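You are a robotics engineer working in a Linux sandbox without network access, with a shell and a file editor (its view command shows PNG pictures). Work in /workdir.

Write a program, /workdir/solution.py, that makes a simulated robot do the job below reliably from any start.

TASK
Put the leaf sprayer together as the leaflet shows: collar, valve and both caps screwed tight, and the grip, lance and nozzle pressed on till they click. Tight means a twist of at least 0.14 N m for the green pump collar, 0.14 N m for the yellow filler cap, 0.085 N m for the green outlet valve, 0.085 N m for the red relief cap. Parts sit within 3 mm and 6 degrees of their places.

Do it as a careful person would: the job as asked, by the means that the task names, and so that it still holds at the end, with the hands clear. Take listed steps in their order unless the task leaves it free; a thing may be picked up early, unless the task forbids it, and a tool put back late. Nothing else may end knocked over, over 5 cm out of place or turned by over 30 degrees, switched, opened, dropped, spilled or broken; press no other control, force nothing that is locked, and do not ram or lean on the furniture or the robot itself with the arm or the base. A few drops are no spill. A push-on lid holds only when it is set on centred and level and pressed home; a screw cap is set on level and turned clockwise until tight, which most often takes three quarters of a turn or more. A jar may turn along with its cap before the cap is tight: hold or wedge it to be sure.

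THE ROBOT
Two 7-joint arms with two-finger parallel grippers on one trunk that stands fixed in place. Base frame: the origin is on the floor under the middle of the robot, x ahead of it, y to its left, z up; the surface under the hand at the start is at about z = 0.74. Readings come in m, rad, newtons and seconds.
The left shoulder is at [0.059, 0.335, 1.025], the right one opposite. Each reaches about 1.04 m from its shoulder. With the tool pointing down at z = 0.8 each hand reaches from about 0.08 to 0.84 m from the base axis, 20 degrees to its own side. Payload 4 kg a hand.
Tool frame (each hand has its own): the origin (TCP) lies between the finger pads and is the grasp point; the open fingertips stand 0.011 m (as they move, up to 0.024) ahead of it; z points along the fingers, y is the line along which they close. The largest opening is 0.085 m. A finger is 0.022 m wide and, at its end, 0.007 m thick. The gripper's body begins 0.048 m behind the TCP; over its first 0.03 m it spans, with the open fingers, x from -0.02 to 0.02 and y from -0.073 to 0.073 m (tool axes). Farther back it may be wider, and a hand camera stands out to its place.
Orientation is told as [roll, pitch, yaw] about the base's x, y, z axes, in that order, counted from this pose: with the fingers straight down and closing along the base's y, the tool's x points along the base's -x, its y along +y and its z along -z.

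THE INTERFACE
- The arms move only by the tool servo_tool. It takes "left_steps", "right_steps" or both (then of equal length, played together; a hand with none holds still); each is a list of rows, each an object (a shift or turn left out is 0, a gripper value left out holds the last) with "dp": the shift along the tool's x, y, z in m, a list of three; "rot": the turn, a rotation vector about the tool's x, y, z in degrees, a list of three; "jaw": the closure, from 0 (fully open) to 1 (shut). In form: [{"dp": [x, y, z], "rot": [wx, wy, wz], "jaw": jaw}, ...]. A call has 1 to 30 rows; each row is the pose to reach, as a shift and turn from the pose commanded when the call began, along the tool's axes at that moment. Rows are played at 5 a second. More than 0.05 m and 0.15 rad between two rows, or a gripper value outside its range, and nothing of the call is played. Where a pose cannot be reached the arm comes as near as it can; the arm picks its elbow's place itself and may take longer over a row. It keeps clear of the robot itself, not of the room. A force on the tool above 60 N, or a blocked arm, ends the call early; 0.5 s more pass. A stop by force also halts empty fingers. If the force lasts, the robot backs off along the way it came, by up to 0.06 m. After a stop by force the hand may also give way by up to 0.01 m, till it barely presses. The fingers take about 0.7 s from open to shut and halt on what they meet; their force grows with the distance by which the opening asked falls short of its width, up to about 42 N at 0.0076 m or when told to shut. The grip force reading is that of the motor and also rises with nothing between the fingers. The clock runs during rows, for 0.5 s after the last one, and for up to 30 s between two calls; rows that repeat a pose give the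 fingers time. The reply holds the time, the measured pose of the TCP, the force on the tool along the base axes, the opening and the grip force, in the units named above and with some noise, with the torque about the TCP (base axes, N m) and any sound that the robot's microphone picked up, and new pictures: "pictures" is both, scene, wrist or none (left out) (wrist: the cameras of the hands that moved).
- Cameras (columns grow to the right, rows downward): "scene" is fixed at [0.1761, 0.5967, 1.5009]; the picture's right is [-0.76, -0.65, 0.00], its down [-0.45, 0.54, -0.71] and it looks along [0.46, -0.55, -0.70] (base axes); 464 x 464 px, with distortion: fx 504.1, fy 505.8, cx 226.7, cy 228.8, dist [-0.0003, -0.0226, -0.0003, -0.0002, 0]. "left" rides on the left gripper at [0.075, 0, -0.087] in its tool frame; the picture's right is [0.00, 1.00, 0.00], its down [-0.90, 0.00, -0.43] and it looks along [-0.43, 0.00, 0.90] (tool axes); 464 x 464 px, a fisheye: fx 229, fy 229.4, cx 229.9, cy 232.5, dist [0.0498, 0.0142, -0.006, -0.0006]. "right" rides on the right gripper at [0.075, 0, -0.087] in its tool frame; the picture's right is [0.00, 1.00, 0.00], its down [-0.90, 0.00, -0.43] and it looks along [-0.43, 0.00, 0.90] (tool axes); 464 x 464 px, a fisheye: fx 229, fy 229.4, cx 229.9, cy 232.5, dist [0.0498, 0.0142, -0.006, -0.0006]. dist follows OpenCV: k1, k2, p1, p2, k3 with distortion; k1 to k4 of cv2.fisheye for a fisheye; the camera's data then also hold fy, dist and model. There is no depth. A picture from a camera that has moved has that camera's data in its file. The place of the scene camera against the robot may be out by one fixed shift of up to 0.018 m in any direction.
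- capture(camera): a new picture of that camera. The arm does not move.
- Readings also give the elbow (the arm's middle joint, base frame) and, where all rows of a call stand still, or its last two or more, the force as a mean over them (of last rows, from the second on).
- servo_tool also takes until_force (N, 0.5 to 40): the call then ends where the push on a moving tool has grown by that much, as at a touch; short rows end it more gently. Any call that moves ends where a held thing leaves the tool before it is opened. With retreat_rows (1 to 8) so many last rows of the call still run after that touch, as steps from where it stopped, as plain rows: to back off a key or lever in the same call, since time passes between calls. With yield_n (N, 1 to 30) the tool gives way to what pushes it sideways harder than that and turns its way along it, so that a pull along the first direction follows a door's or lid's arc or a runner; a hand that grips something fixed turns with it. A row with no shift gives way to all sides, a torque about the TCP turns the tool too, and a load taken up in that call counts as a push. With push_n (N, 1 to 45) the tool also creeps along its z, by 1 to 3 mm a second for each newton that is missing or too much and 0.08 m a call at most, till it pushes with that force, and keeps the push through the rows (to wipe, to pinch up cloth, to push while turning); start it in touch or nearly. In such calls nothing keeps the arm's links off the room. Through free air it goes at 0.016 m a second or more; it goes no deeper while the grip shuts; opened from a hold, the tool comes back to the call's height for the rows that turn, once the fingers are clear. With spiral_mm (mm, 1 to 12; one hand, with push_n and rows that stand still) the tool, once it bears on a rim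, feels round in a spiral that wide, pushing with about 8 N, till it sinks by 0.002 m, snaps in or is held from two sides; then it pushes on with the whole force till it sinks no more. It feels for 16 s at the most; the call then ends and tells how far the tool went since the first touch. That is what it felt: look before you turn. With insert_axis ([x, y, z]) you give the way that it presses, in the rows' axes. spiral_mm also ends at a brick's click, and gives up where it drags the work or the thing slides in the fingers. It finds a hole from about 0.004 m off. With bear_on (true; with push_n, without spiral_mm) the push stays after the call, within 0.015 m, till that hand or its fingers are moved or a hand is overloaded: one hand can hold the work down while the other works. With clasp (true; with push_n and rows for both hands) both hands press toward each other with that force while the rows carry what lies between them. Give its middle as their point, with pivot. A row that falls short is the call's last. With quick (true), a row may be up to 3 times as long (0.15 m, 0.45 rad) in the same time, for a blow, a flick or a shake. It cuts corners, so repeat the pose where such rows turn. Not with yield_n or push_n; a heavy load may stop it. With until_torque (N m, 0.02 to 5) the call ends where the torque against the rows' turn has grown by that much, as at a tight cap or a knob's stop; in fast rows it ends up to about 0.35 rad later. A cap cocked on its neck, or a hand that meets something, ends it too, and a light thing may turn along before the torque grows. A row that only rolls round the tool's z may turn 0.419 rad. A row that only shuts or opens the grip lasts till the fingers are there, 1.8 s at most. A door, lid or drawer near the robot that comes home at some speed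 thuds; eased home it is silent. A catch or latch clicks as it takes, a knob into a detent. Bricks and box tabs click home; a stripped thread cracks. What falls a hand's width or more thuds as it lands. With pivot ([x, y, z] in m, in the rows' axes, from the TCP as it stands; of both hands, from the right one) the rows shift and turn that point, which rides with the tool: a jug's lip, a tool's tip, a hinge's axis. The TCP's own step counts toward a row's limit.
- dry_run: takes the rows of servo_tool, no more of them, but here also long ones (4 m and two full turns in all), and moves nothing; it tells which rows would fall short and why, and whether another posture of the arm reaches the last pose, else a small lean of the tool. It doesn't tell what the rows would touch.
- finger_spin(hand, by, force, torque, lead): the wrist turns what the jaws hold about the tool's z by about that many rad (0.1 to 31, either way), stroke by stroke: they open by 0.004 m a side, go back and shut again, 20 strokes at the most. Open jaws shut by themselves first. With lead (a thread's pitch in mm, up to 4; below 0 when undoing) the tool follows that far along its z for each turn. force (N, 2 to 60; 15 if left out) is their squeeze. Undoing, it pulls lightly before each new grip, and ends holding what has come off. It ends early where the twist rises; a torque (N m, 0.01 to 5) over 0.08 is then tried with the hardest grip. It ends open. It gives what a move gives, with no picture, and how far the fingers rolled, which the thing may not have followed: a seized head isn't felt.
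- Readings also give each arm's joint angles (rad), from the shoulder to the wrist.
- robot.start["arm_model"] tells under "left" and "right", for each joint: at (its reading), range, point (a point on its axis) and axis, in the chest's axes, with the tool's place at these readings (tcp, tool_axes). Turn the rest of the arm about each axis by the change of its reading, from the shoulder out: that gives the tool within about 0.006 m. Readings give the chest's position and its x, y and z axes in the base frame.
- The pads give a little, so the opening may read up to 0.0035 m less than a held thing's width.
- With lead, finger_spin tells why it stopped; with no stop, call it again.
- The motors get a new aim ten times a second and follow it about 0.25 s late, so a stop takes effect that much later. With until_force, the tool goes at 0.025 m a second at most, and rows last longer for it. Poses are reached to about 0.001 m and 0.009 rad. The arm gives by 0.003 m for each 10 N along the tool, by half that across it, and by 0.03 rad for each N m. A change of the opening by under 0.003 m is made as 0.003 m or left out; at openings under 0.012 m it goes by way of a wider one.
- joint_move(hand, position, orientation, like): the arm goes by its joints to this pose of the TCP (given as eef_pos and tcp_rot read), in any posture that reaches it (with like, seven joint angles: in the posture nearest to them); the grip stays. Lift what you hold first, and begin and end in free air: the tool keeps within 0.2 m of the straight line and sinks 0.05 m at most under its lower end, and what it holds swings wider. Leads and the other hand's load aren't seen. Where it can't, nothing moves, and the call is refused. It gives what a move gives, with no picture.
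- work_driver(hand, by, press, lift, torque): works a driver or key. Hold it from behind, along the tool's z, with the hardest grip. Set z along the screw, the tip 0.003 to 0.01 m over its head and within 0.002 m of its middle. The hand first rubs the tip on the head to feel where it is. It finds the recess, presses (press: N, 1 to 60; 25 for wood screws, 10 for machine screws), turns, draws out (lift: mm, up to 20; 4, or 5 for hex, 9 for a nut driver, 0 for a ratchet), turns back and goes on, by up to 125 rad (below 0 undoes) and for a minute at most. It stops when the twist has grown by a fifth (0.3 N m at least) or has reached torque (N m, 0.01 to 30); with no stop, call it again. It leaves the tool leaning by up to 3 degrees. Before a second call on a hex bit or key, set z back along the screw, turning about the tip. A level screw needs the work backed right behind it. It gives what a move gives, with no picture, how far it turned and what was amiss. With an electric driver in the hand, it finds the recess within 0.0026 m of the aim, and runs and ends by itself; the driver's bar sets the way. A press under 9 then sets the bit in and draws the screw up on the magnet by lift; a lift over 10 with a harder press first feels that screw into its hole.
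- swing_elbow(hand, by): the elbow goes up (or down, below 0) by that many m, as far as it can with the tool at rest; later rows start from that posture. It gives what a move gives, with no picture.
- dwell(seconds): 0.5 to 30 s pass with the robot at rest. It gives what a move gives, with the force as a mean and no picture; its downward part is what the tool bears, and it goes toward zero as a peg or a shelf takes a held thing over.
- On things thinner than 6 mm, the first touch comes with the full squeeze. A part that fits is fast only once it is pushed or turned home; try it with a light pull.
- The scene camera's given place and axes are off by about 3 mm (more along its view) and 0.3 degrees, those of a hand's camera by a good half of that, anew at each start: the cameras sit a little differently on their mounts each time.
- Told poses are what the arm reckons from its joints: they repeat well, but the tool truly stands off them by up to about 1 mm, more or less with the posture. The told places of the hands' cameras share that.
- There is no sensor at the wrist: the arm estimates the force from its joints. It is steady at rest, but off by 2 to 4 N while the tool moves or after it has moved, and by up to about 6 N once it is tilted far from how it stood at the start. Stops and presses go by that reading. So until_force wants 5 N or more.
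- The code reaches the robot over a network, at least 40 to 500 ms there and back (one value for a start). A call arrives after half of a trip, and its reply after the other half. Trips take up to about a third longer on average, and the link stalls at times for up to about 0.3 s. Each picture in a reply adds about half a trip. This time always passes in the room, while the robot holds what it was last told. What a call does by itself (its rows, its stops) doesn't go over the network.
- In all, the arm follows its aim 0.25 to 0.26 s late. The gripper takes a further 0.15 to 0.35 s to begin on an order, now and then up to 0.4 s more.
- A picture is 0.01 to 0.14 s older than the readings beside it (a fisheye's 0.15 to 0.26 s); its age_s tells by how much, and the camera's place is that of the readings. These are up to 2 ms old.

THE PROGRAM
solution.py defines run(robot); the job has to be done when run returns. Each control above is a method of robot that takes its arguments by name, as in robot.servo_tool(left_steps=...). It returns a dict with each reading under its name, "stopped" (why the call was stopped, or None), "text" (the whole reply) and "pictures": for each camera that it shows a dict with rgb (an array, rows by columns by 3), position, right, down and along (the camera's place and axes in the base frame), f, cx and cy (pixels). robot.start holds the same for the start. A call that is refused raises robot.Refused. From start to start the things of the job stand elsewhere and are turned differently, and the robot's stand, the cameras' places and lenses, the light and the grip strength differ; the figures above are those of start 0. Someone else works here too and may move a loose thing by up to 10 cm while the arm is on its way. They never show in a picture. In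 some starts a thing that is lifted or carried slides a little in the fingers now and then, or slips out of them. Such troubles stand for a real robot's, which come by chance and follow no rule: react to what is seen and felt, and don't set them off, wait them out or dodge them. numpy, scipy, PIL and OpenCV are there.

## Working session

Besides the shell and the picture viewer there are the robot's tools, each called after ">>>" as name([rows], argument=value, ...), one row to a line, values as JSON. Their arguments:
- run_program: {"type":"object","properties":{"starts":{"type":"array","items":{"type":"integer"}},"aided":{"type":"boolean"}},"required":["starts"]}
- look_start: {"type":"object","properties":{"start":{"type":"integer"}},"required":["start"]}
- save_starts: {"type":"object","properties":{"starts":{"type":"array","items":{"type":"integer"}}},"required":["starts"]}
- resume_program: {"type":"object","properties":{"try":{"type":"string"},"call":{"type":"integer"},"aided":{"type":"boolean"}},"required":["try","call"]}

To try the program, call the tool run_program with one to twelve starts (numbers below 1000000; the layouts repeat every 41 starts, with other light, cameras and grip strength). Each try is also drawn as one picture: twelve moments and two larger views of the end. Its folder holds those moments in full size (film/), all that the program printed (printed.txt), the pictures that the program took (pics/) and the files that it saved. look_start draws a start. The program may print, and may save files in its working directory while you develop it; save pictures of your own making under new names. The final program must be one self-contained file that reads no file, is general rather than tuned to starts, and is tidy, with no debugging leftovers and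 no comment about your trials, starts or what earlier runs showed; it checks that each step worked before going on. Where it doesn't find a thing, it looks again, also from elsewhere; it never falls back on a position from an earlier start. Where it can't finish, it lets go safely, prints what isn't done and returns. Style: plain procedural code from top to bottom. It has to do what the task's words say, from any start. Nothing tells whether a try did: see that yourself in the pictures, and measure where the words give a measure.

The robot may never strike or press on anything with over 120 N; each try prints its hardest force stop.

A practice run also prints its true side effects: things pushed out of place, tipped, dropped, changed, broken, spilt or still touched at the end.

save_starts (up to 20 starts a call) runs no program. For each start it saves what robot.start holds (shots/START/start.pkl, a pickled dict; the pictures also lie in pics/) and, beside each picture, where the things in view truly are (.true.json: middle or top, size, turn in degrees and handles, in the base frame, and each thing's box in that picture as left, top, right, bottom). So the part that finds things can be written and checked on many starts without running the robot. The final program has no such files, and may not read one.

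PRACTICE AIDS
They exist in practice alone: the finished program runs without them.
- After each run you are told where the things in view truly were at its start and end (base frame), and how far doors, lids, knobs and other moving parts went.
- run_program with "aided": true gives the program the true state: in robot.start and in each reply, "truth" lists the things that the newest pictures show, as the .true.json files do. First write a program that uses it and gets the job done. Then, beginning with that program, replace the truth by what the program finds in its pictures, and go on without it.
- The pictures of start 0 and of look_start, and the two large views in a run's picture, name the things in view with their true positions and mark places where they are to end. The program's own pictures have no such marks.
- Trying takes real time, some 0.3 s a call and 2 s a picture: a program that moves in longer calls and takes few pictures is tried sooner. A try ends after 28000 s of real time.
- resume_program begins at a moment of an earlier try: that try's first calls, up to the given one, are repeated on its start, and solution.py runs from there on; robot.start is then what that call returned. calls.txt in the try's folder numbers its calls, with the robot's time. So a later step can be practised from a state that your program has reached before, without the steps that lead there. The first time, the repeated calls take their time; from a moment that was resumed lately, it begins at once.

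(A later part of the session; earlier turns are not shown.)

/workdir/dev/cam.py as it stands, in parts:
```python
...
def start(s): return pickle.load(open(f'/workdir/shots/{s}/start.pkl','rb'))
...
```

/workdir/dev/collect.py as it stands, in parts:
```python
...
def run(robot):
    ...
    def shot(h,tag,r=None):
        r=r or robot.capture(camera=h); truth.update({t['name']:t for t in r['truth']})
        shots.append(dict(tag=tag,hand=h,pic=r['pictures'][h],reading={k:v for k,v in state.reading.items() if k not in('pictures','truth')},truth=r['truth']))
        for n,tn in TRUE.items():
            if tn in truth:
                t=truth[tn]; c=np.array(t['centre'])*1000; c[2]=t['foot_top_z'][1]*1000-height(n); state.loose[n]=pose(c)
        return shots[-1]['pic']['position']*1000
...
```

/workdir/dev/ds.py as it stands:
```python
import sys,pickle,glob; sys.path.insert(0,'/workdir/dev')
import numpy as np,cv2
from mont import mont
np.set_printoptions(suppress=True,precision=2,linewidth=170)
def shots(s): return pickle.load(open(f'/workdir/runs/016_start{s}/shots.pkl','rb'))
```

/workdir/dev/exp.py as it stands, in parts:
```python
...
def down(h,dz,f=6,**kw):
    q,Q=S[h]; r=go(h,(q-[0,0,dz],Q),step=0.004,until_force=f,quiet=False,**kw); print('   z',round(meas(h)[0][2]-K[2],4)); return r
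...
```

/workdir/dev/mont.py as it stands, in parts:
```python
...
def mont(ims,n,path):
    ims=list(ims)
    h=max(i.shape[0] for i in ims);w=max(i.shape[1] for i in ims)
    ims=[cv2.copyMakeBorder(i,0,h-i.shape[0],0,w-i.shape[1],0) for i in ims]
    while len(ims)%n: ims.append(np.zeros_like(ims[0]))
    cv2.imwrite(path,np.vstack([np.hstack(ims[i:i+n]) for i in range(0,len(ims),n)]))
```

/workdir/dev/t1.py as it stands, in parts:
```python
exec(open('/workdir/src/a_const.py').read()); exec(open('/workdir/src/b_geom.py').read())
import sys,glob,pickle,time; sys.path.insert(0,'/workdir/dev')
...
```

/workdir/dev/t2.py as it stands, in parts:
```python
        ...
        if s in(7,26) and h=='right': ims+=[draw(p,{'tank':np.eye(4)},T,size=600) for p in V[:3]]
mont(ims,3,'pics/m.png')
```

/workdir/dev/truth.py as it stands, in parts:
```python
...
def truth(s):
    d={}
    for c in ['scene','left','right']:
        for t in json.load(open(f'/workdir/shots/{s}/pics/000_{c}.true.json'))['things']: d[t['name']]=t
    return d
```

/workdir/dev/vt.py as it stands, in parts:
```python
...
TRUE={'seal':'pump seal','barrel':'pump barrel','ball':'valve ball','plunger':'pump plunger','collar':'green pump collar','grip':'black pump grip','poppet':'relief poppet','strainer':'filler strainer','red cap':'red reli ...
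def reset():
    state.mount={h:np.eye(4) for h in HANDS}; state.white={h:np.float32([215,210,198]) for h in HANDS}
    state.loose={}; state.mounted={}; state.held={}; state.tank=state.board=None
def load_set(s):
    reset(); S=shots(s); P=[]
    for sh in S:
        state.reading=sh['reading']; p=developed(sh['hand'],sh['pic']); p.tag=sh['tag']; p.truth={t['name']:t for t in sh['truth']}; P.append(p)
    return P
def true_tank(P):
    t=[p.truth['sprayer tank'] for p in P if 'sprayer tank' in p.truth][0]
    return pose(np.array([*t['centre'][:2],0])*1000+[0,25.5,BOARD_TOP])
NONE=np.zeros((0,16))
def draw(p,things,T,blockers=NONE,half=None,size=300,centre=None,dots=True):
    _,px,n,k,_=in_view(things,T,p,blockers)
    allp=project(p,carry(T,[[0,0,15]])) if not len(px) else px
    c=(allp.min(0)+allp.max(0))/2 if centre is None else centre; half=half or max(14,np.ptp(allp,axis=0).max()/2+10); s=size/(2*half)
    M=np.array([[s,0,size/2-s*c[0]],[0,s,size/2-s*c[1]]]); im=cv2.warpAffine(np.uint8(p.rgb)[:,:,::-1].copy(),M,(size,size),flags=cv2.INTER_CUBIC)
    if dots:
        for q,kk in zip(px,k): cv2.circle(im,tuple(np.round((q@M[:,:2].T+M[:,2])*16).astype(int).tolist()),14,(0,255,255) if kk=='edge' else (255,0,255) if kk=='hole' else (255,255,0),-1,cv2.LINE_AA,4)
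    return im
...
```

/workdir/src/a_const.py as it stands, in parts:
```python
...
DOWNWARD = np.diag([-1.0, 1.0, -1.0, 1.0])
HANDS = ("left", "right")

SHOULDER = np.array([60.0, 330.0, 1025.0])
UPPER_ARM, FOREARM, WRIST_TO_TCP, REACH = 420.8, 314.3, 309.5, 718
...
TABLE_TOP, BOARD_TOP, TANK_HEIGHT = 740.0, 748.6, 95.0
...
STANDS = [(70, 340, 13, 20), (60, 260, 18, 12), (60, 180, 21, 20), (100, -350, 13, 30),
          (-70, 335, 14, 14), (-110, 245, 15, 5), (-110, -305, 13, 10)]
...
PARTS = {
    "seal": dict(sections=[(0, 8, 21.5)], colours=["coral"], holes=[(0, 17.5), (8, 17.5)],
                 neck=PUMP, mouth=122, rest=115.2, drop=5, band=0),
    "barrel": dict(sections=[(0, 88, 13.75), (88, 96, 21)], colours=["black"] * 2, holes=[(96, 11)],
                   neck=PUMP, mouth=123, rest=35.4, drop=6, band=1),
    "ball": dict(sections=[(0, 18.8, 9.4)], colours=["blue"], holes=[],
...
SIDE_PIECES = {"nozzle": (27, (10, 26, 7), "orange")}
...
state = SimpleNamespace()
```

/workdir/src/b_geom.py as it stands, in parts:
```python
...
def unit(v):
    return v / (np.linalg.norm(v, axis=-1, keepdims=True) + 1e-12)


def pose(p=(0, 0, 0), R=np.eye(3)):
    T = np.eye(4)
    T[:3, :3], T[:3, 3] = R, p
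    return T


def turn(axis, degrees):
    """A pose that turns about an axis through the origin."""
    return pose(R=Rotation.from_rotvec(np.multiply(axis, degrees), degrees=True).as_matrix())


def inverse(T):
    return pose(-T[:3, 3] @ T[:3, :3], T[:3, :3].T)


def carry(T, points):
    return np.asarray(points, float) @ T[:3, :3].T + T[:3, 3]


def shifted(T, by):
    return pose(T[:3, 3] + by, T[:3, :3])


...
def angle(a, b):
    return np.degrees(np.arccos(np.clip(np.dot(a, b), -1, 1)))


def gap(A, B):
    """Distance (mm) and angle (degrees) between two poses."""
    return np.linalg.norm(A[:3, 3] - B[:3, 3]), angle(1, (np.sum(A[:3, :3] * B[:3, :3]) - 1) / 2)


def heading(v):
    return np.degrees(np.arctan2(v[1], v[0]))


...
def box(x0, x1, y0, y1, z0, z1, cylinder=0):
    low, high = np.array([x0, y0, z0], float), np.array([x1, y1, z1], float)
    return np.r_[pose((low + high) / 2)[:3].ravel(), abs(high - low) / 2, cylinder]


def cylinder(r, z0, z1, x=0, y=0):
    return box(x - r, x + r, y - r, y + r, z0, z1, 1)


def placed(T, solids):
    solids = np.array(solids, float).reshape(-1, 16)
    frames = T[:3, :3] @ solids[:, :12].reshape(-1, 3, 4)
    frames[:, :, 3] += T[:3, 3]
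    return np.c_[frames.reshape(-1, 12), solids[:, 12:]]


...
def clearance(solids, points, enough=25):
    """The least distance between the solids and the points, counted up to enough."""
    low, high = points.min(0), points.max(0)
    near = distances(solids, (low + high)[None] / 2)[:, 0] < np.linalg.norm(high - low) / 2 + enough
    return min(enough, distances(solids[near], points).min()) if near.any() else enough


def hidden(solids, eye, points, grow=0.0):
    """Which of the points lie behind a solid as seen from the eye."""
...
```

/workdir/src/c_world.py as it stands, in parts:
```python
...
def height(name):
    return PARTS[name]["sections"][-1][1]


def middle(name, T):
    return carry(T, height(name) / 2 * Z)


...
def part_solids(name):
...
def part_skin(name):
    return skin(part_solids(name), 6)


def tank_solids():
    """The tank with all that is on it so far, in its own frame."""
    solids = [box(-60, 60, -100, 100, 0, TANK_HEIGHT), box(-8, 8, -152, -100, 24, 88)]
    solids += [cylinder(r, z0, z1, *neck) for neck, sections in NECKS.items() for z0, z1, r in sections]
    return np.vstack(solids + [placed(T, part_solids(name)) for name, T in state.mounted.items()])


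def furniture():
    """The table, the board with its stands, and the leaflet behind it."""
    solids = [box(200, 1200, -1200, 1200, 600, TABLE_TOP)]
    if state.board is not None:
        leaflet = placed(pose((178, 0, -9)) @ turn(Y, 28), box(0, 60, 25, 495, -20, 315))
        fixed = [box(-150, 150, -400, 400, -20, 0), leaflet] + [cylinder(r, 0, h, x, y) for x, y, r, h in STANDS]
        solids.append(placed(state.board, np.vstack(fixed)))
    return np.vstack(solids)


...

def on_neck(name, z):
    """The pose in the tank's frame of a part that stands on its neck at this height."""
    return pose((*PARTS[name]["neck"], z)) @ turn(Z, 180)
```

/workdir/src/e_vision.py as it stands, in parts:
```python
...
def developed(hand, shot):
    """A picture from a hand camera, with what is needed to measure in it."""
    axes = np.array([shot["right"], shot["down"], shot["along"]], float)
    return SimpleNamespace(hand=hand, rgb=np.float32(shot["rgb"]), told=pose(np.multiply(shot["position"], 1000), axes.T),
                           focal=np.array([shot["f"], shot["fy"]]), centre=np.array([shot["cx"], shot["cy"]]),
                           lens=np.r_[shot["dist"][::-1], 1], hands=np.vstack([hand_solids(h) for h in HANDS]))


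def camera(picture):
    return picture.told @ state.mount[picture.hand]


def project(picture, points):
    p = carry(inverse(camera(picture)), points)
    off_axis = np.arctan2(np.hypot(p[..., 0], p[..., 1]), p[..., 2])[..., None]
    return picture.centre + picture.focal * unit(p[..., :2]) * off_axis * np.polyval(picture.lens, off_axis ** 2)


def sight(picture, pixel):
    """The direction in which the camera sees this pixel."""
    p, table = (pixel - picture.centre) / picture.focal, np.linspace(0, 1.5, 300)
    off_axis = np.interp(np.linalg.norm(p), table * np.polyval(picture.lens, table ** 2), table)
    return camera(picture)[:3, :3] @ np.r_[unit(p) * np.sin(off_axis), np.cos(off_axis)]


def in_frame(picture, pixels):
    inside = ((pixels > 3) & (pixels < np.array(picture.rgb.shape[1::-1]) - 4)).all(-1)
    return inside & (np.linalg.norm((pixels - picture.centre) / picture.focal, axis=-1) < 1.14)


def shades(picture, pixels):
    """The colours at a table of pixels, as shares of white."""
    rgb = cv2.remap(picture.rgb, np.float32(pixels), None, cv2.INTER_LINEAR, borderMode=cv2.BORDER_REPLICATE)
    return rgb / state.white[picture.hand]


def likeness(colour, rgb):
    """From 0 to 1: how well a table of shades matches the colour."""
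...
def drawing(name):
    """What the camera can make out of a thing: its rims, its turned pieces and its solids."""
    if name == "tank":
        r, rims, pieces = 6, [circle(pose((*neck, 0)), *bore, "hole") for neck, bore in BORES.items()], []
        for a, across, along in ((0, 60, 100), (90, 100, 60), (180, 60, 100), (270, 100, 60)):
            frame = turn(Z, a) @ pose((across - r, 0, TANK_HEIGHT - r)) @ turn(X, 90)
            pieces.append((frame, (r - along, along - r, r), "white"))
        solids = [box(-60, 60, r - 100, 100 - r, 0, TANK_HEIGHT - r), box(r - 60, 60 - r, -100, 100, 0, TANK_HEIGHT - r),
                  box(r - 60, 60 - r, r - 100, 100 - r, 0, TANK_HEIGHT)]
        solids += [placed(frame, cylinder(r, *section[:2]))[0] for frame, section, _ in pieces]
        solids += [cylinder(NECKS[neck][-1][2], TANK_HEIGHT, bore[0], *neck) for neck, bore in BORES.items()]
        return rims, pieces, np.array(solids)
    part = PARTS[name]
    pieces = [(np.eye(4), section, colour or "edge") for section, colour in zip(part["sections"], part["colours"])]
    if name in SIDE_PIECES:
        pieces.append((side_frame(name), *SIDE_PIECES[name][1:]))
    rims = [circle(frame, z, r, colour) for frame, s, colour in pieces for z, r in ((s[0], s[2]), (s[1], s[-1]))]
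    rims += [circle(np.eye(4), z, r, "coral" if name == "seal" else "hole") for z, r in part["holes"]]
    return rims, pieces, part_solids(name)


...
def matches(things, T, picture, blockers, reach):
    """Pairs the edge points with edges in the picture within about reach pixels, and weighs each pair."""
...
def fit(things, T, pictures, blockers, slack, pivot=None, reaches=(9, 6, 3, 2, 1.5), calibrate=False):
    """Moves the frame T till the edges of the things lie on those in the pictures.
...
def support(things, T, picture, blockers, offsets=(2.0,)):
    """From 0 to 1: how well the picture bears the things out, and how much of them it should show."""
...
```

```bash
cd /workdir && sed -i 's/r, rims, pieces = 6,/r, rims, pieces = 9,/' src/e_vision.py && cat > src/f_find.py <<'E'


# ---------------------------------------------------------------- finding things in pictures

def assembly():
    return {"tank": np.eye(4), **state.mounted}


def backing(things, T, pictures, blockers):
    """The support over several pictures; those from nearby that show much of the things count most."""
    votes, shares = np.array([support(things, T, picture, blockers) for picture in pictures]).T
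    weights = shares * [300 / np.linalg.norm(camera(picture)[:3, 3] - T[:3, 3]) for picture in pictures]
    return votes @ weights / (weights.sum() + 0.05)


def balance_white(pictures):
    """Takes the brighter part of the tank's top for white."""
    top = carry(state.tank, [(x, y, TANK_HEIGHT) for x in (-46, -38, 38, 46) for y in (-88, -75, -30, 30, 75, 88)])
    seen = []
    for picture in pictures:
        pixels = project(picture, top)
        keep = in_frame(picture, pixels) & ~hidden(picture.hands, camera(picture)[:3, 3], top, 3)
        seen.append(shades(picture, pixels[None])[0, keep])
    seen = np.vstack(seen)
    if len(seen) > 8:
        state.white[pictures[0].hand] *= np.median(seen[seen.min(1) >= np.percentile(seen.min(1), 60)], axis=0)


def search_tank(pictures):
    """Looks for the tank's white oblong in a view from above that is made of the pictures. Gives its pose or None."""
    grid = np.stack(np.meshgrid(np.arange(330, 950, 6), np.arange(-480, 480, 6), BOARD_TOP + TANK_HEIGHT), -1)[:, :, 0]
    votes, views = np.zeros((2, *grid.shape[:2]), np.float32)
    for picture in pictures:
        pixels = project(picture, grid)
        covered = hidden(picture.hands, camera(picture)[:3, 3], grid.reshape(-1, 3), 2).reshape(votes.shape)
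        valid = in_frame(picture, pixels) & ~covered
        votes += valid * (2 * likeness("white", shades(picture, pixels)) - 1)
        views += valid
    guesses, patch = [], np.stack(np.meshgrid(*[np.arange(-150, 151, 6)] * 2, 0), -1)[:, :, 0]
    for yaw in range(0, 180, 6):
        beyond = (abs(patch @ turn(Z, yaw)[:3, :3]) - [60, 100, 99]).max(-1)
        match = cv2.filter2D(votes / np.maximum(views, 1), -1, np.float32((beyond < 0) * 1.6 - (beyond < 24) * 0.6))
        at = np.unravel_index(match.argmax(), match.shape)
        guesses.append((match[at], pose(grid[at] - TANK_HEIGHT * Z) @ turn(Z, yaw)))
    found = [fit(assembly(), T @ turn(Z, flip), pictures, NOTHING, [15, 15, 0.5, 0.1, 0.1, 8], reaches=(14, 10, 6, 4, 2))
             for _, T in sorted(guesses, key=lambda g: -g[0])[:2] for flip in (0, 180)]
    scores = [backing(assembly(), T, pictures, NOTHING) for T in found]
    return found[np.argmax(scores)] if max(scores) > 0.5 else None


@functools.lru_cache(None)
def resting_ways(name):
    """The ways in which a part can rest on a flat top: its tilt, and the height of its middle."""
    z, r = np.array([(s[k], s[2 - 3 * k]) for s in PARTS[name]["sections"] for k in (0, 1)]).T
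    if name in ("ball", "seal"):
        return [(0, height(name) / 2)]
    tilts = np.radians(np.arange(181))[:, None]
    above = (r * np.sin(tilts) - (z - np.average(z, weights=r ** 2)) * np.cos(tilts)).max(1)
    low = np.flatnonzero(above == ndimage.minimum_filter1d(above, 9))
    return [(int(t), (r * np.sin(tilts[t]) - (z - height(name) / 2) * np.cos(tilts[t])).max()) for t in low]


def resting_poses(name, count):
    """Poses of the part at rest on the plane z = 0, with its middle over the origin."""
    for tilt, above in resting_ways(name):
        lying, round_part = 0 < tilt < 180, name not in SIDE_PIECES
        for yaw in np.linspace(0, 360, count, endpoint=False) if lying or not round_part else [0]:
            for spin in (79, -79) if lying and not round_part else [0]:
                yield pose(above * Z) @ turn(Z, yaw) @ turn(Y, tilt) @ turn(Z, spin) @ pose(-height(name) / 2 * Z)


def patches(picture, colour):
    """The patches of a colour in the picture: the direction to each and the solid angle that it takes up."""
    mask = np.uint8(likeness(colour, picture.rgb / state.white[picture.hand]) > 0.5)
    _, _, stats, centres = cv2.connectedComponentsWithStats(cv2.morphologyEx(mask, cv2.MORPH_CLOSE, np.ones((3, 3))))
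    return [(sight(picture, c), s[4] / picture.focal.prod()) for s, c in zip(stats[1:], centres[1:])
            if s[4] > 12 and in_frame(picture, c)]


def guesses_for(name, picture, blockers):
    """Poses in which the part would make one of the patches of its colour."""
    sections = [s for s, colour in zip(PARTS[name]["sections"], PARTS[name]["colours"]) if colour]
    areas = np.array([2 * (s[1] - s[0]) * s[2] for s in sections])
    centre = np.average([(s[0] + s[1]) / 2 for s in sections], weights=areas) * Z
    sizes = areas.sum(), np.pi * max(s[2] for s in sections) ** 2
    eye = camera(picture)[:3, 3]
    for way, solid_angle in patches(picture, PARTS[name]["colours"][PARTS[name]["sections"].index(sections[0])]):
        for level in (TABLE_TOP, BOARD_TOP, BOARD_TOP + TANK_HEIGHT):
            far = (eye[2] - level - 12) / max(-way[2], 0.1)
            spot = eye + far * way
            if (250 < spot[0] < 1000 and abs(spot[1]) < 750 and 0.2 * min(sizes) < solid_angle * far ** 2 < 2 * sum(sizes)
                    and level in [floor_under(spot + d) for d in 12 * np.array([X, -X, Y, -Y])]
                    and not hidden(np.vstack([picture.hands, blockers]), eye, spot[None])[0]):
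                poses = []
                for T in resting_poses(name, 12):
                    c = carry(T, centre) + level * Z
                    poses.append(shifted(T, level * Z + eye + way * (c[2] - eye[2]) / way[2] - c))
                yield spot, poses


def upright(name, T):
    """T turned about the part's middle until the part's axis stands straight up or down."""
    axis = T[:3, 2] * np.sign(T[2, 2])
    straight = turn(unit(np.cross(axis, Z)), angle(axis, Z)) @ pose(R=T[:3, :3])
    return pose(middle(name, T)) @ straight @ pose(-height(name) / 2 * Z)


def measure(name, T, pictures, reaches=(9, 6, 3, 2, 1.5)):
    """Fits a loose part to the pictures. If it seems to stand level on its floor, it is taken to do so."""
    things, blockers = {name: np.eye(4)}, screens(name)
    swivel = 0 if name == "ball" else 12
    T = fit(things, T, pictures, blockers, [8, 8, 2.5, swivel + 0.1, swivel + 0.1, 2 * swivel + 0.1], pose(middle(name, T)), reaches)
    if name == "seal" and T[2, 2] < 0:
        T = T @ pose(height(name) * Z) @ turn(X, 180)
    level = upright(name, T)
    bottom = middle(name, T)[2] - height(name) / 2
    floors = [floor_under(middle(name, T) + d) for d in 6 * np.array([X, -X, Y, -Y])]
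    floor = min(floors, key=lambda z: abs(z - bottom))
    if abs(T[2, 2]) > 0.96 and abs(floor - bottom) < 5:
        level = fit(things, shifted(level, (floor - bottom) * Z), pictures, blockers, [4, 4, 0.3, 0.1, 0.1, 10],
                    pose(middle(name, T)), (3, 2, 1.5))
        if gap(T, level)[1] < 3 or sharpness(things, level, pictures, blockers) > 0.93 * sharpness(things, T, pictures, blockers):
            return level
    return T


def sharpness(things, T, pictures, blockers):
    """How closely the edges of the things lie on edges in the pictures."""
    votes = []
    for picture in pictures:
        points, pixels, normals, _, weights = matches(things, T, picture, blockers, 2)
        votes += list(weights / (1 + ((project(picture, carry(T, points)) - pixels) * normals).sum(1) ** 2))
    return np.mean(votes + [0])


def search_parts(names, pictures):
    """Looks for the loose parts in the pictures and notes where they lie."""
    found = []
    for name in names:
        things, blockers, spots = {name: np.eye(4)}, screens(name), []
        for picture in pictures:
            for spot, poses in guesses_for(name, picture, blockers):
                rough = [np.prod(np.power(support(things, T, picture, blockers, (1.5, 3.5)), [1, 0.3])) for T in poses]
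                spots += [(rough[k], spot, poses[k]) for k in np.argsort(rough)[-3:] if rough[k] > 0.25]
        tried = []
        for _, spot, T in sorted(spots, key=lambda s: -s[0]):
            alike = [U for U in tried if gap(T, U)[0] < 12 and angle(T[:3, 2], U[:3, 2]) < 20
                     and (name not in SIDE_PIECES or gap(T, U)[1] < 35)]
            if len(tried) < 10 and not alike:
                tried.append(T)
                near = sorted(pictures, key=lambda p: -support(things, T, p, blockers)[1]
                              / np.linalg.norm(camera(p)[:3, 3] - spot))[:4]
                T = measure(name, T, near)
                found.append((backing(things, T, near, blockers) * sharpness(things, T, near, blockers) ** 0.5, name, T))
    for score, name, T in sorted(found, key=lambda f: -f[0]):
        taken = any(clearance(placed(U, part_solids(n)), carry(T, part_skin(name))) < -3 for n, U in state.loose.items())
        if score > 0.4 and name not in state.loose and not taken:
            state.loose[name] = T
    return found
E
python3 - <<'E'
s=open('/workdir/src/a_const.py').read()
s=s.replace('HANDS = ("left", "right")\n','HANDS = ("left", "right")\nNOTHING = np.zeros((0, 16))\n')
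open('/workdir/src/a_const.py','w').write(s)
s=open('/workdir/src/c_world.py').read()
a=s.index('def furniture'); b=s.index('def on_neck')
s=s[:a]+'''def leaflet():
    return placed(state.board @ pose((178, 0, -9)) @ turn(Y, 28), box(0, 60, 25, 495, -20, 315))


def screens(name):
    """What may hide this part from a camera."""
    others = [placed(T, part_solids(n)) for n, T in state.loose.items() if n != name]
    return np.vstack(others + [leaflet(), placed(state.tank, tank_solids())])


def obstacles(skip=None):
    table = box(200, 1200, -1200, 1200, 600, TABLE_TOP)
    if state.tank is None:
        return np.array([table, box(450, 850, -450, 450, 600, TABLE_TOP + 140), box(780, 1100, 0, 600, 600, 1020)])
    board = [box(-150, 150, -400, 400, -20, 0)] + [cylinder(r, 0, h, x, y) for x, y, r, h in STANDS]
    return np.vstack([table, placed(state.board, board), screens(skip)])


def floor_under(point):
    """The height of the table, the board or the tank's top at this place."""
    if (abs(carry(inverse(state.tank), point)[:2]) < [60, 100]).all():
        return BOARD_TOP + TANK_HEIGHT
    return BOARD_TOP if (abs(carry(inverse(state.board), point)[:2]) < [150, 400]).all() else TABLE_TOP


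'''+s[b:]
open('/workdir/src/c_world.py','w').write(s)
E
cat >> dev/vt.py <<'E'
def prepared(s):
    P=load_set(s); K=true_tank(P)
    for h in HANDS:
        V=[p for p in P if p.tag=='tank' and p.hand==h]
        if not V: continue
        state.tank=state.board=fit({'tank':np.eye(4)},K,V,NONE,[15,15,.5,.1,.1,8],reaches=(8,5,3,2,1.5),calibrate=True); balance_white(V)
    return P
def truth_of(p_list,name):
    return [p.truth[TRUE[name]] for p in p_list if TRUE[name] in p.truth][-1]
def err(name,T,t):
    c=carry(T,[7*(name=='nozzle'),0,height(name)/2]); return c-np.array(t['centre'])*1000, angle(T[:3,2],Z), t['tilt']
E
cat > dev/t4.py <<'E'
exec(open('/workdir/dev/vt.py').read())
for n in PARTS: print(n,[(t,round(h,1)) for t,h in resting_ways(n)],end='; ')
print()
import cam,truth as TR
print([TR.truth(s)['orange nozzle']['tilt'] for s in range(41) if 'orange nozzle' in TR.truth(s)])
for s in list(range(43))+[82]:
    reset(); st=cam.start(s); state.reading=st
    P=[developed(h,st['pictures'][h]) for h in HANDS]
    for p in P: state.white[p.hand]=np.float32([1.04,1,.93])*np.percentile(p.rgb[...,0],97)
    t=time.time(); T=search_tank(P); K=np.array(TR.truth(s)['sprayer tank']['centre'])*1000+[0,25.5,0]
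    print(s,None if T is None else ((T[:2,3]-K[:2]).round(0).tolist(),round(heading(T[:3,0])),round(backing(assembly(),T,P,NOTHING),2)),end=' | ')
print(time.time()-t)
E
python3 dev/t4.py
```

```text
seal [(0, 4.0)]; barrel [(0, np.float64(48.0)), (86, np.float64(18.2)), (180, np.float64(48.0))]; ball [(0, 9.4)]; plunger [(0, np.float64(54.5)), (93, np.float64(8.2)), (180, np.float64(54.5))]; collar [(0, np.float64(16.5)), (90, np.float64(26.9)), (180, np.float64(16.5))]; grip [(0, np.float64(14.5)), (53, np.float64(16.3)), (90, np.float64(20.0)), (180, np.float64(14.5))]; poppet [(0, np.float64(14.0)), (78, np.float64(8.5)), (90, np.float64(9.5)), (180, np.float64(14.0))]; strainer [(0, np.float64(26.0)), (84, np.float64(23.2)), (180, np.float64(26.0))]; red cap [(0, np.float64(14.0)), (90, np.float64(14.8)), (180, np.float64(14.0))]; yellow cap [(0, np.float64(13.5)), (90, np.float64(29.5)), (180, np.float64(13.5))]; dip tube [(0, np.float64(53.0)), (87, np.float64(7.3)), (180, np.float64(53.0))]; valve [(0, np.float64(29.5)), (96, np.float64(14.2)), (180, np.float64(29.5))]; lance [(0, np.float64(44.5)), (91, np.float64(8.8)), (180, np.float64(44.5))]; filter [(0, np.float64(9.5)), (74, np.float64(6.8)), (90, np.float64(7.5)), (180, np.float64(9.5))]; nozzle [(0, np.float64(16.5)), (90, np.float64(12.0)), (180, np.float64(16.5))]; 
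[0, 90, 90, 90, 90, 90, 90, 90, 108, 90, 90, 0, 0, 90, 90, 90, 90, 90, 90, 0, 90, 73, 90, 90, 0, 90, 90, 90, 0, 90, 90, 90, 90, 90, 90, 90, 90, 90, 90, 90, 0]
0 ([5.0, -3.0], -1, np.float64(0.89)) | 1 ([-2.0, 1.0], 1, np.float64(0.92)) | 2 ([-2.0, -1.0], -1, np.float64(0.89)) | 3 None | 4 ([-2.0, -3.0], 0, np.float64(0.92)) | 5 ([2.0, -2.0], 0, np.float64(0.81)) | 6 ([-1.0, 1.0], 0, np.float64(0.9)) | 7 ([-3.0, 1.0], 1, np.float64(0.86)) | 8 ([-6.0, -0.0], 1, np.float64(0.88)) | 9 ([-0.0, -2.0], -1, np.float64(0.89)) | 10 ([2.0, 1.0], 0, np.float64(0.9)) | 11 ([0.0, 1.0], 0, np.float64(0.92)) | 12 ([-0.0, -2.0], 0, np.float64(0.89)) | 13 ([0.0, 0.0], 0, np.float64(0.89)) | 14 ([-1.0, -1.0], 1, np.float64(0.88)) | 15 ([-1.0, 0.0], 0, np.float64(0.91)) | 16 ([-2.0, -1.0], 0, np.float64(0.9)) | 17 ([-2.0, 1.0], 0, np.float64(0.83)) | 18 ([3.0, 1.0], 0, np.float64(0.91)) | 19 ([0.0, -2.0], 0, np.float64(0.84)) | 20 ([2.0, -3.0], 0, np.float64(0.88)) | 21 ([-3.0, -2.0], 0, np.float64(0.79)) | 22 ([2.0, -0.0], 0, np.float64(0.83)) | 23 ([-2.0, -1.0], 0, np.float64(0.9)) | 24 ([2.0, -2.0], 0, np.float64(0.88)) | 25 ([-3.0, -2.0], 1, np.float64(0.88)) | 26 ([-1.0, 0.0], 0, np.float64(0.9)) | 27 ([-0.0, -1.0], 0, np.float64(0.89)) | 28 ([-3.0, -1.0], 0, np.float64(0.89)) | 29 ([-1.0, -3.0], 0, np.float64(0.88)) | 30 ([0.0, -1.0], -1, np.float64(0.92)) | 31 ([-3.0, -2.0], 0, np.float64(0.88)) | 32 ([-1.0, -0.0], 0, np.float64(0.85)) | 33 ([-2.0, -1.0], 0, np.float64(0.83)) | 34 ([0.0, -2.0], -1, np.float64(0.89)) | 35 ([-2.0, -2.0], 0, np.float64(0.87)) | 36 ([0.0, -1.0], -1, np.float64(0.87)) | 37 ([-1.0, -0.0], 1, np.float64(0.84)) | 38 ([-3.0, -3.0], -1, np.float64(0.87)) | 39 ([0.0, -1.0], 1, np.float64(0.81)) | 40 ([0.0, -0.0], 0, np.float64(0.89)) | 41 ([3.0, -1.0], 0, np.float64(0.86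)) | 42 ([1.0, -3.0], 0, np.float64(0.89)) | 82 ([-0.0, -2.0], 0, np.float64(0.87)) | 0.46242475509643555
```

```bash
cd /workdir && cat > dev/t5.py <<'E'
exec(open('/workdir/dev/vt.py').read())
ims=[]
for s in map(int,sys.argv[1:]):
    P=prepared(s); V=[p for p in P if p.tag=='survey']+[p for p in P if p.tag=='tank'][::2]
    t=time.time(); found=search_parts(list(PARTS),V); print('start',s,len(V),round(time.time()-t,1))
    for n in PARTS:
        try: tr=truth_of(V,n)
        except IndexError: print('  ',n,'no truth',n in state.loose); continue
        sc=sorted([(round(f[0],2),int(np.linalg.norm(err(n,f[2],tr)[0])),int(err(n,f[2],tr)[1])) for f in found if f[1]==n],reverse=True)
        if n not in state.loose: print('  ',n,'MISSING',[tuple(map(float,x)) for x in sc[:4]],tr['tilt']); continue
        e,tl,tt=err(n,state.loose[n],tr)
        good=[x[0] for x in sc if x[1]<5 and abs(x[2]-tt)<15]; bad=[x for x in sc if not(x[1]<5 and abs(x[2]-tt)<15)]
        if np.linalg.norm(e)>2.5 or abs(tl-tt)>4 or not good or good[0]<.6 or (bad and bad[0][0]>good[0]-.1): print('  ',n,e.round(1),round(tl),tt,'good',good[:1] and float(good[0]),'bad',[tuple(map(float,x)) for x in bad[:2]])
E
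python3 dev/t5.py 0 7 9 12 & python3 dev/t5.py 18 19 26 29 > /tmp/b.txt; wait; cat /tmp/b.txt
```

```text
start 0 12 34.1
   barrel [ 0.1 -0.1 -0.1] 0 0 good 0.46 bad [(0.23, 5.0, 171.0), (0.14, 43.0, 69.0)]
   plunger [0.5 1.4 0.1] 0 0 good 0.46 bad [(0.29, 68.0, 100.0), (0.27, 71.0, 90.0)]
   collar [ 0.7  0.7 -0.2] 0 0 good 0.5 bad [(0.27, 0.0, 179.0), (0.19, 533.0, 74.0)]
   grip MISSING [(0.39, 1.0, 59.0), (0.38, 1.0, 59.0), (0.35, 1.0, 81.0), (0.26, 2.0, 104.0)] 55
   poppet MISSING [(0.31, 241.0, 14.0), (0.23, 241.0, 152.0), (0.2, 10.0, 62.0), (0.2, 9.0, 43.0)] 0
   strainer [-0.7 -0.4 -0.5] 0 0 good 0.51 bad [(0.29, 8.0, 170.0), (0.26, 5.0, 162.0)]
   red cap [-1.   0.5 -0.5] 0 0 good 0.57 bad [(0.41, 1.0, 179.0), (0.38, 1.0, 91.0)]
   yellow cap [-0.3  0.2 -0.1] 0 0 good 0.44 bad [(0.36, 1074.0, 82.0), (0.29, 1074.0, 88.0)]
   dip tube MISSING [(0.38, 0.0, 0.0), (0.37, 0.0, 0.0), (0.2, 11.0, 169.0), (0.08, 665.0, 169.0)] 0
   valve MISSING [(0.37, 4.0, 93.0), (0.37, 4.0, 93.0), (0.2, 5.0, 83.0), (0.12, 548.0, 96.0)] 94
   lance [0.5 1.5 0.1] 0 0 good 0.43 bad [(0.27, 4.0, 179.0), (0.09, 656.0, 171.0)]
   filter [ 0.5 -0.1  0.4] 0 0 good 0.71 bad [(0.72, 418.0, 39.0), (0.72, 418.0, 37.0)]
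   nozzle MISSING [(0.38, 1.0, 0.0), (0.28, 11.0, 0.0), (0.25, 233.0, 80.0), (0.25, 231.0, 80.0)] 0
start 7 12 41.9
   barrel MISSING [(0.24, 0.0, 0.0), (0.11, 13.0, 175.0), (0.09, 568.0, 172.0), (0.08, 602.0, 84.0)] 0
   plunger [1.  0.  0.1] 0 0 good 0.41 bad [(0.28, 67.0, 94.0), (0.26, 63.0, 88.0)]
   collar MISSING [(0.38, 6.0, 18.0), (0.27, 0.0, 179.0), (0.21, 10.0, 120.0), (0.18, 7.0, 113.0)] 0
   poppet MISSING [(0.37, 188.0, 0.0), (0.31, 189.0, 179.0), (0.26, 1.0, 0.0), (0.25, 5.0, 171.0)] 0
   strainer [-1.2  2.2 -0.4] 0 0 good 0.52 bad [(0.24, 4.0, 179.0), (0.23, 15.0, 47.0)]
   red cap [-1.5  0.8 -0.1] 0 0 good 0.56 bad [(0.35, 1.0, 179.0), (0.31, 1.0, 90.0)]
   yellow cap [-0.8  2.5  0.1] 0 0 good 0.43 bad [(0.3, 2.0, 59.0), (0.3, 0.0, 73.0)]
   dip tube MISSING [(0.39, 3.0, 0.0), (0.39, 3.0, 0.0), (0.39, 3.0, 0.0), (0.21, 2.0, 179.0)] 0
   valve [-1.8  2.9  0.1] 96 95 good 0.42 bad [(0.27, 4.0, 76.0), (0.27, 4.0, 76.0)]
   lance [0.4 1.  0. ] 0 0 good 0.48 bad [(0.35, 1.0, 179.0), (0.13, 434.0, 90.0)]
   filter [-1.3 -1.5 -1.8] 6 0 good 0.79 bad [(0.69, 4.0, 36.0), (0.67, 5.0, 41.0)]
   nozzle MISSING [(0.27, 530.0, 65.0), (0.24, 532.0, 81.0), (0.23, 533.0, 96.0), (0.2, 723.0, 6.0)] 90
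start 9 11 41.9
   barrel [-0.7  0.7 -1.6] 86 86 good 0.48 bad [(0.13, 34.0, 23.0), (0.05, 419.0, 84.0)]
   plunger [-0.8  0.4  0.1] 0 0 good 0.46 bad [(0.3, 67.0, 95.0), (0.28, 71.0, 101.0)]
   collar [-1.6  0.5 -0.1] 0 0 good 0.5 bad [(0.25, 3.0, 159.0), (0.18, 3.0, 74.0)]
   grip [-0.3  0.4  0.2] 0 0 good 0.62 bad [(0.53, 2.0, 25.0), (0.53, 1.0, 24.0)]
   poppet MISSING [(0.17, 309.0, 94.0), (0.14, 306.0, 0.0), (0.13, 561.0, 83.0), (0.13, 306.0, 179.0)] 0
   strainer [-2.8  1.5 -0.4] 0 0 good 0.6 bad [(0.48, 466.0, 82.0), (0.43, 468.0, 168.0)]
   red cap [-1.2  0.   0.8] 91 90 good 0.51 bad []
   yellow cap [-2.5  1.3 -0. ] 0 0 good 0.44 bad [(0.31, 2.0, 51.0), (0.2, 2.0, 125.0)]
   dip tube [-1.8  1.6 -0.5] 0 0 good 0.43 bad [(0.29, 28.0, 171.0), (0.2, 123.0, 172.0)]
   valve [-4.4  0.8  0.8] 93 94 good 0.41 bad [(0.28, 5.0, 79.0), (0.28, 5.0, 79.0)]
   lance MISSING [(0.28, 0.0, 0.0), (0.22, 3.0, 174.0), (0.1, 1056.0, 96.0), (0.09, 1055.0, 88.0)] 0
   filter [-1.6  0.8  0.1] 0 0 good 0.8 bad [(0.73, 5.0, 56.0), (0.73, 5.0, 56.0)]
   nozzle MISSING [(0.33, 3.0, 105.0), (0.31, 522.0, 72.0), (0.26, 522.0, 85.0), (0.26, 2.0, 76.0)] 90
start 12 12 37.3
   barrel MISSING [(0.39, 0.0, 0.0), (0.14, 5.0, 172.0), (0.1, 145.0, 55.0), (0.1, 143.0, 62.0)] 0
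   plunger [0.9 0.2 0.1] 0 0 good 0.43 bad [(0.3, 65.0, 96.0), (0.26, 64.0, 91.0)]
   collar [-0.9  5.6  0.8] 17 0 good [] bad [(0.57, 5.0, 17.0), (0.26, 6.0, 164.0)]
   grip [ 4.2  2.  -2.4] 28 0 good [] bad [(0.54, 5.0, 29.0), (0.54, 5.0, 28.0)]
   poppet MISSING [(0.25, 547.0, 92.0), (0.23, 550.0, 75.0), (0.2, 550.0, 87.0), (0.2, 0.0, 0.0)] 0
   strainer [-0.5 -0.4  0.7] 81 83 good 0.44 bad [(0.2, 5.0, 153.0), (0.18, 19.0, 14.0)]
   yellow cap [-0.7  0.4 -0.1] 0 0 good 0.47 bad [(0.27, 0.0, 53.0), (0.26, 0.0, 55.0)]
   dip tube MISSING [(0.2, 301.0, 74.0), (0.17, 285.0, 99.0), (0.15, 213.0, 72.0), (0.13, 223.0, 103.0)] 0
   valve [-1.   3.1  1.2] 95 94 good 0.46 bad [(0.23, 4.0, 75.0), (0.2, 21.0, 13.0)]
   lance MISSING [(0.35, 0.0, 0.0), (0.29, 6.0, 176.0), (0.25, 11.0, 179.0), (0.11, 51.0, 97.0)] 0
   filter [-1.1 -0.   0.5] 0 0 good 0.75 bad [(0.73, 4.0, 34.0), (0.72, 4.0, 34.0)]
   nozzle [-0.4  0.4 -1. ] 0 0 good 0.48 bad [(0.36, 11.0, 0.0), (0.31, 6.0, 0.0)]
start 18 12 38.3
   barrel [ 0.8  0.6 -0.6] 0 0 good 0.52 bad [(0.17, 5.0, 171.0), (0.17, 5.0, 171.0)]
   plunger [1.8 1.1 0.1] 0 0 good 0.49 bad [(0.29, 69.0, 99.0), (0.27, 66.0, 93.0)]
   collar [ 1.1  0.7 -2.3] 13 14 good 0.66 bad [(0.44, 2.0, 167.0), (0.3, 3.0, 105.0)]
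   grip [1.5 0.8 0.2] 0 0 good 0.66 bad [(0.61, 3.0, 25.0), (0.61, 2.0, 23.0)]
   poppet [ 1.1 -0.  -0.5] 0 0 good 0.55 bad [(0.37, 2.0, 166.0), (0.32, 5.0, 50.0)]
   yellow cap [-0.7  0.4 -0.6] 0 0 good 0.45 bad [(0.25, 5.0, 51.0), (0.23, 9.0, 85.0)]
   dip tube MISSING [(0.28, 5.0, 1.0), (0.15, 171.0, 73.0), (0.12, 194.0, 85.0), (0.12, 192.0, 87.0)] 0
   valve [-1.8 -0.6  0.9] 95 95 good 0.42 bad [(0.19, 796.0, 105.0), (0.18, 793.0, 107.0)]
   lance MISSING [(0.37, 1.0, 0.0), (0.25, 166.0, 172.0), (0.21, 161.0, 0.0), (0.2, 2.0, 179.0)] 0
   filter [0.3 0.3 0.5] 180 180 good 0.57 bad [(0.73, 611.0, 43.0), (0.7, 613.0, 47.0)]
start 19 11 39.3
   barrel MISSING [(0.36, 2.0, 85.0), (0.35, 2.0, 85.0), (0.35, 2.0, 85.0), (0.32, 214.0, 165.0)] 85
   plunger MISSING [(0.38, 0.0, 0.0), (0.26, 66.0, 92.0), (0.22, 66.0, 92.0), (0.21, 70.0, 96.0)] 0
   collar MISSING [(0.35, 0.0, 0.0), (0.21, 0.0, 179.0), (0.17, 448.0, 86.0), (0.16, 5.0, 109.0)] 0
   grip [ 0.3 -0.2 -0.1] 0 0 good 0.51 bad [(0.42, 3.0, 31.0), (0.39, 2.0, 37.0)]
   poppet MISSING [(0.17, 215.0, 95.0), (0.14, 212.0, 84.0), (0.09, 16.0, 61.0), (0.08, 18.0, 69.0)] 0
   strainer MISSING [(0.38, 272.0, 92.0), (0.33, 4.0, 73.0), (0.29, 277.0, 78.0), (0.28, 270.0, 155.0)] 83
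   red cap [-0.3  0.8 -0.6] 0 0 good 0.49 bad [(0.34, 1.0, 179.0), (0.28, 1.0, 91.0)]
   yellow cap [-1.6  0.7 -2.4] 10 11 good 0.48 bad [(0.36, 2.0, 54.0), (0.33, 3.0, 70.0)]
   dip tube MISSING [(0.29, 1.0, 0.0), (0.2, 92.0, 162.0), (0.18, 303.0, 86.0), (0.16, 306.0, 91.0)] 0
   valve [1.2 1.6 0.4] 95 95 good 0.42 bad [(0.3, 1.0, 80.0), (0.27, 1.0, 79.0)]
   lance MISSING [(0.29, 0.0, 0.0), (0.23, 3.0, 175.0), (0.07, 119.0, 98.0), (0.07, 58.0, 171.0)] 0
   filter [-0.6  1.3  0.3] 0 0 good 0.75 bad [(0.69, 4.0, 51.0), (0.68, 399.0, 4.0)]
   nozzle [-0.3  0.8 -1.5] 0 0 good 0.53 bad [(0.38, 11.0, 0.0), (0.35, 11.0, 179.0)]
start 26 12 41.8
   barrel [ 0.9  1.3 -0.7] 0 0 good 0.56 bad [(0.21, 4.0, 173.0), (0.15, 48.0, 81.0)]
   ball [ 0.8 -0.3  0.4] 0 88 good [] bad [(0.83, 0.0, 0.0), (0.33, 459.0, 0.0)]
   plunger [0.8 1.3 0.1] 0 0 good 0.42 bad [(0.25, 66.0, 100.0), (0.25, 66.0, 97.0)]
   collar [-0.   1.6  0.1] 0 0 good 0.45 bad [(0.24, 12.0, 114.0), (0.22, 9.0, 123.0)]
   grip [ 3.3  2.5 -0.2] 27 0 good 0.57 bad [(0.62, 4.0, 26.0), (0.61, 6.0, 23.0)]
   poppet [ 0.7  0.6 -0.5] 0 0 good 0.47 bad [(0.36, 3.0, 163.0), (0.31, 163.0, 48.0)]
   strainer [ 0.8  0.8 -0.1] 79 83 good 0.55 bad [(0.34, 4.0, 158.0), (0.27, 3.0, 107.0)]
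   red cap [-0.3  0.8 -0.2] 0 0 good 0.51 bad [(0.33, 1.0, 94.0), (0.33, 1.0, 94.0)]
   yellow cap [-0.6  1.4 -2.1] 13 14 good 0.54 bad [(0.36, 4.0, 49.0), (0.35, 4.0, 64.0)]
   dip tube MISSING [(0.16, 307.0, 115.0), (0.12, 309.0, 72.0), (0.12, 276.0, 98.0), (0.12, 1.0, 179.0)] 0
   valve MISSING [(0.38, 4.0, 94.0), (0.26, 6.0, 82.0), (0.15, 19.0, 0.0), (0.14, 355.0, 111.0)] 94
   lance [1.  1.1 0. ] 0 0 good 0.42 bad [(0.27, 4.0, 179.0), (0.13, 768.0, 105.0)]
   filter [-0.6  1.4  0.1] 0 0 good 0.66 bad [(0.68, 464.0, 49.0), (0.68, 463.0, 17.0)]
   nozzle [-1.2  1.2 -2. ] 91 90 good 0.56 bad [(0.38, 9.0, 22.0), (0.36, 9.0, 91.0)]
start 29 10 42.9
   barrel [-1.1  1.1  0.1] 86 86 good 0.41 bad [(0.2, 322.0, 174.0), (0.16, 303.0, 160.0)]
   plunger [-1.4  0.4  0. ] 0 0 good 0.41 bad [(0.27, 67.0, 91.0), (0.27, 66.0, 90.0)]
   collar [ 0.1 -0.2 -0.4] 0 0 good 0.44 bad [(0.26, 0.0, 179.0), (0.2, 10.0, 110.0)]
   grip [-0.1 -0.1  0.3] 0 0 good 0.53 bad [(0.51, 2.0, 24.0), (0.51, 1.0, 16.0)]
   poppet [ 0.1  0.6 -0.4] 0 0 good 0.51 bad [(0.34, 8.0, 62.0), (0.32, 3.0, 172.0)]
   strainer [-0.2 -0.7  1. ] 82 83 good 0.53 bad [(0.29, 4.0, 113.0), (0.28, 4.0, 154.0)]
   yellow cap MISSING [(0.33, 1.0, 0.0), (0.19, 5.0, 52.0), (0.11, 9.0, 79.0), (0.1, 9.0, 78.0)] 0
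   dip tube [ 1.4 -4.3 -1. ] 4 0 good 0.59 bad [(0.2, 6.0, 179.0), (0.16, 326.0, 66.0)]
   valve [-0.5  1.3  2.2] 107 106 good 0.49 bad [(0.22, 2.0, 75.0), (0.19, 18.0, 14.0)]
   lance MISSING [(0.28, 1.0, 0.0), (0.27, 1.0, 0.0), (0.26, 6.0, 1.0), (0.22, 4.0, 176.0)] 0
   filter [-1.  -0.2  0.1] 0 0 good 0.74 bad [(0.72, 6.0, 54.0), (0.72, 6.0, 52.0)]
```

```bash
cd /workdir && cat > dev/t6.py <<'E'
exec(open('/workdir/dev/vt.py').read())
names=sys.argv[1].split(','); ims=[]
def true_pose(n,t): 
    c=np.array(t['centre'])*1000; c[2]=(t['foot_top_z'][0]>.745)*8.6+740; return pose(c)
for s in (0,7,9,12,18,19,26):
    P=prepared(s)
    for n in names:
        try: t=truth_of(P,n)
        except IndexError: t=None
        V=[p for p in P if p.tag==n][:1]; S=sorted([p for p in P if p.tag=='survey' and TRUE[n] in p.truth],key=lambda p:np.linalg.norm(project(p,np.array(t['centre'])*1000)-[232,150]))[:1]
        for p in (S+V+[None,None])[:2]:
            if p is None: ims+=[np.zeros((130,130,3),np.uint8)]*2; continue
            c=np.array(p.truth.get(TRUE[n],t)['centre'])*1000; half=229/np.linalg.norm(c-camera(p)[:3,3])*(max(height(n)*.4,PARTS[n]['sections'][-1][2])+9)
            ims.append(draw(p,{n:np.eye(4)},pose(c),size=130,centre=project(p,c),half=half,dots=False))
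            q=SimpleNamespace(**vars(p)); q.rgb=255*np.repeat(likeness([c for c in PARTS[n]['colours'] if c][0],p.rgb/state.white[p.hand])[...,None],3,2)
            ims.append(draw(q,{n:np.eye(4)},pose(c),size=130,centre=project(p,c),half=half,dots=False))
mont(ims,4*len(names),'pics/m.png')
E
python3 dev/t6.py "poppet,lance,dip tube,grip"
```

```text
(no output)
```

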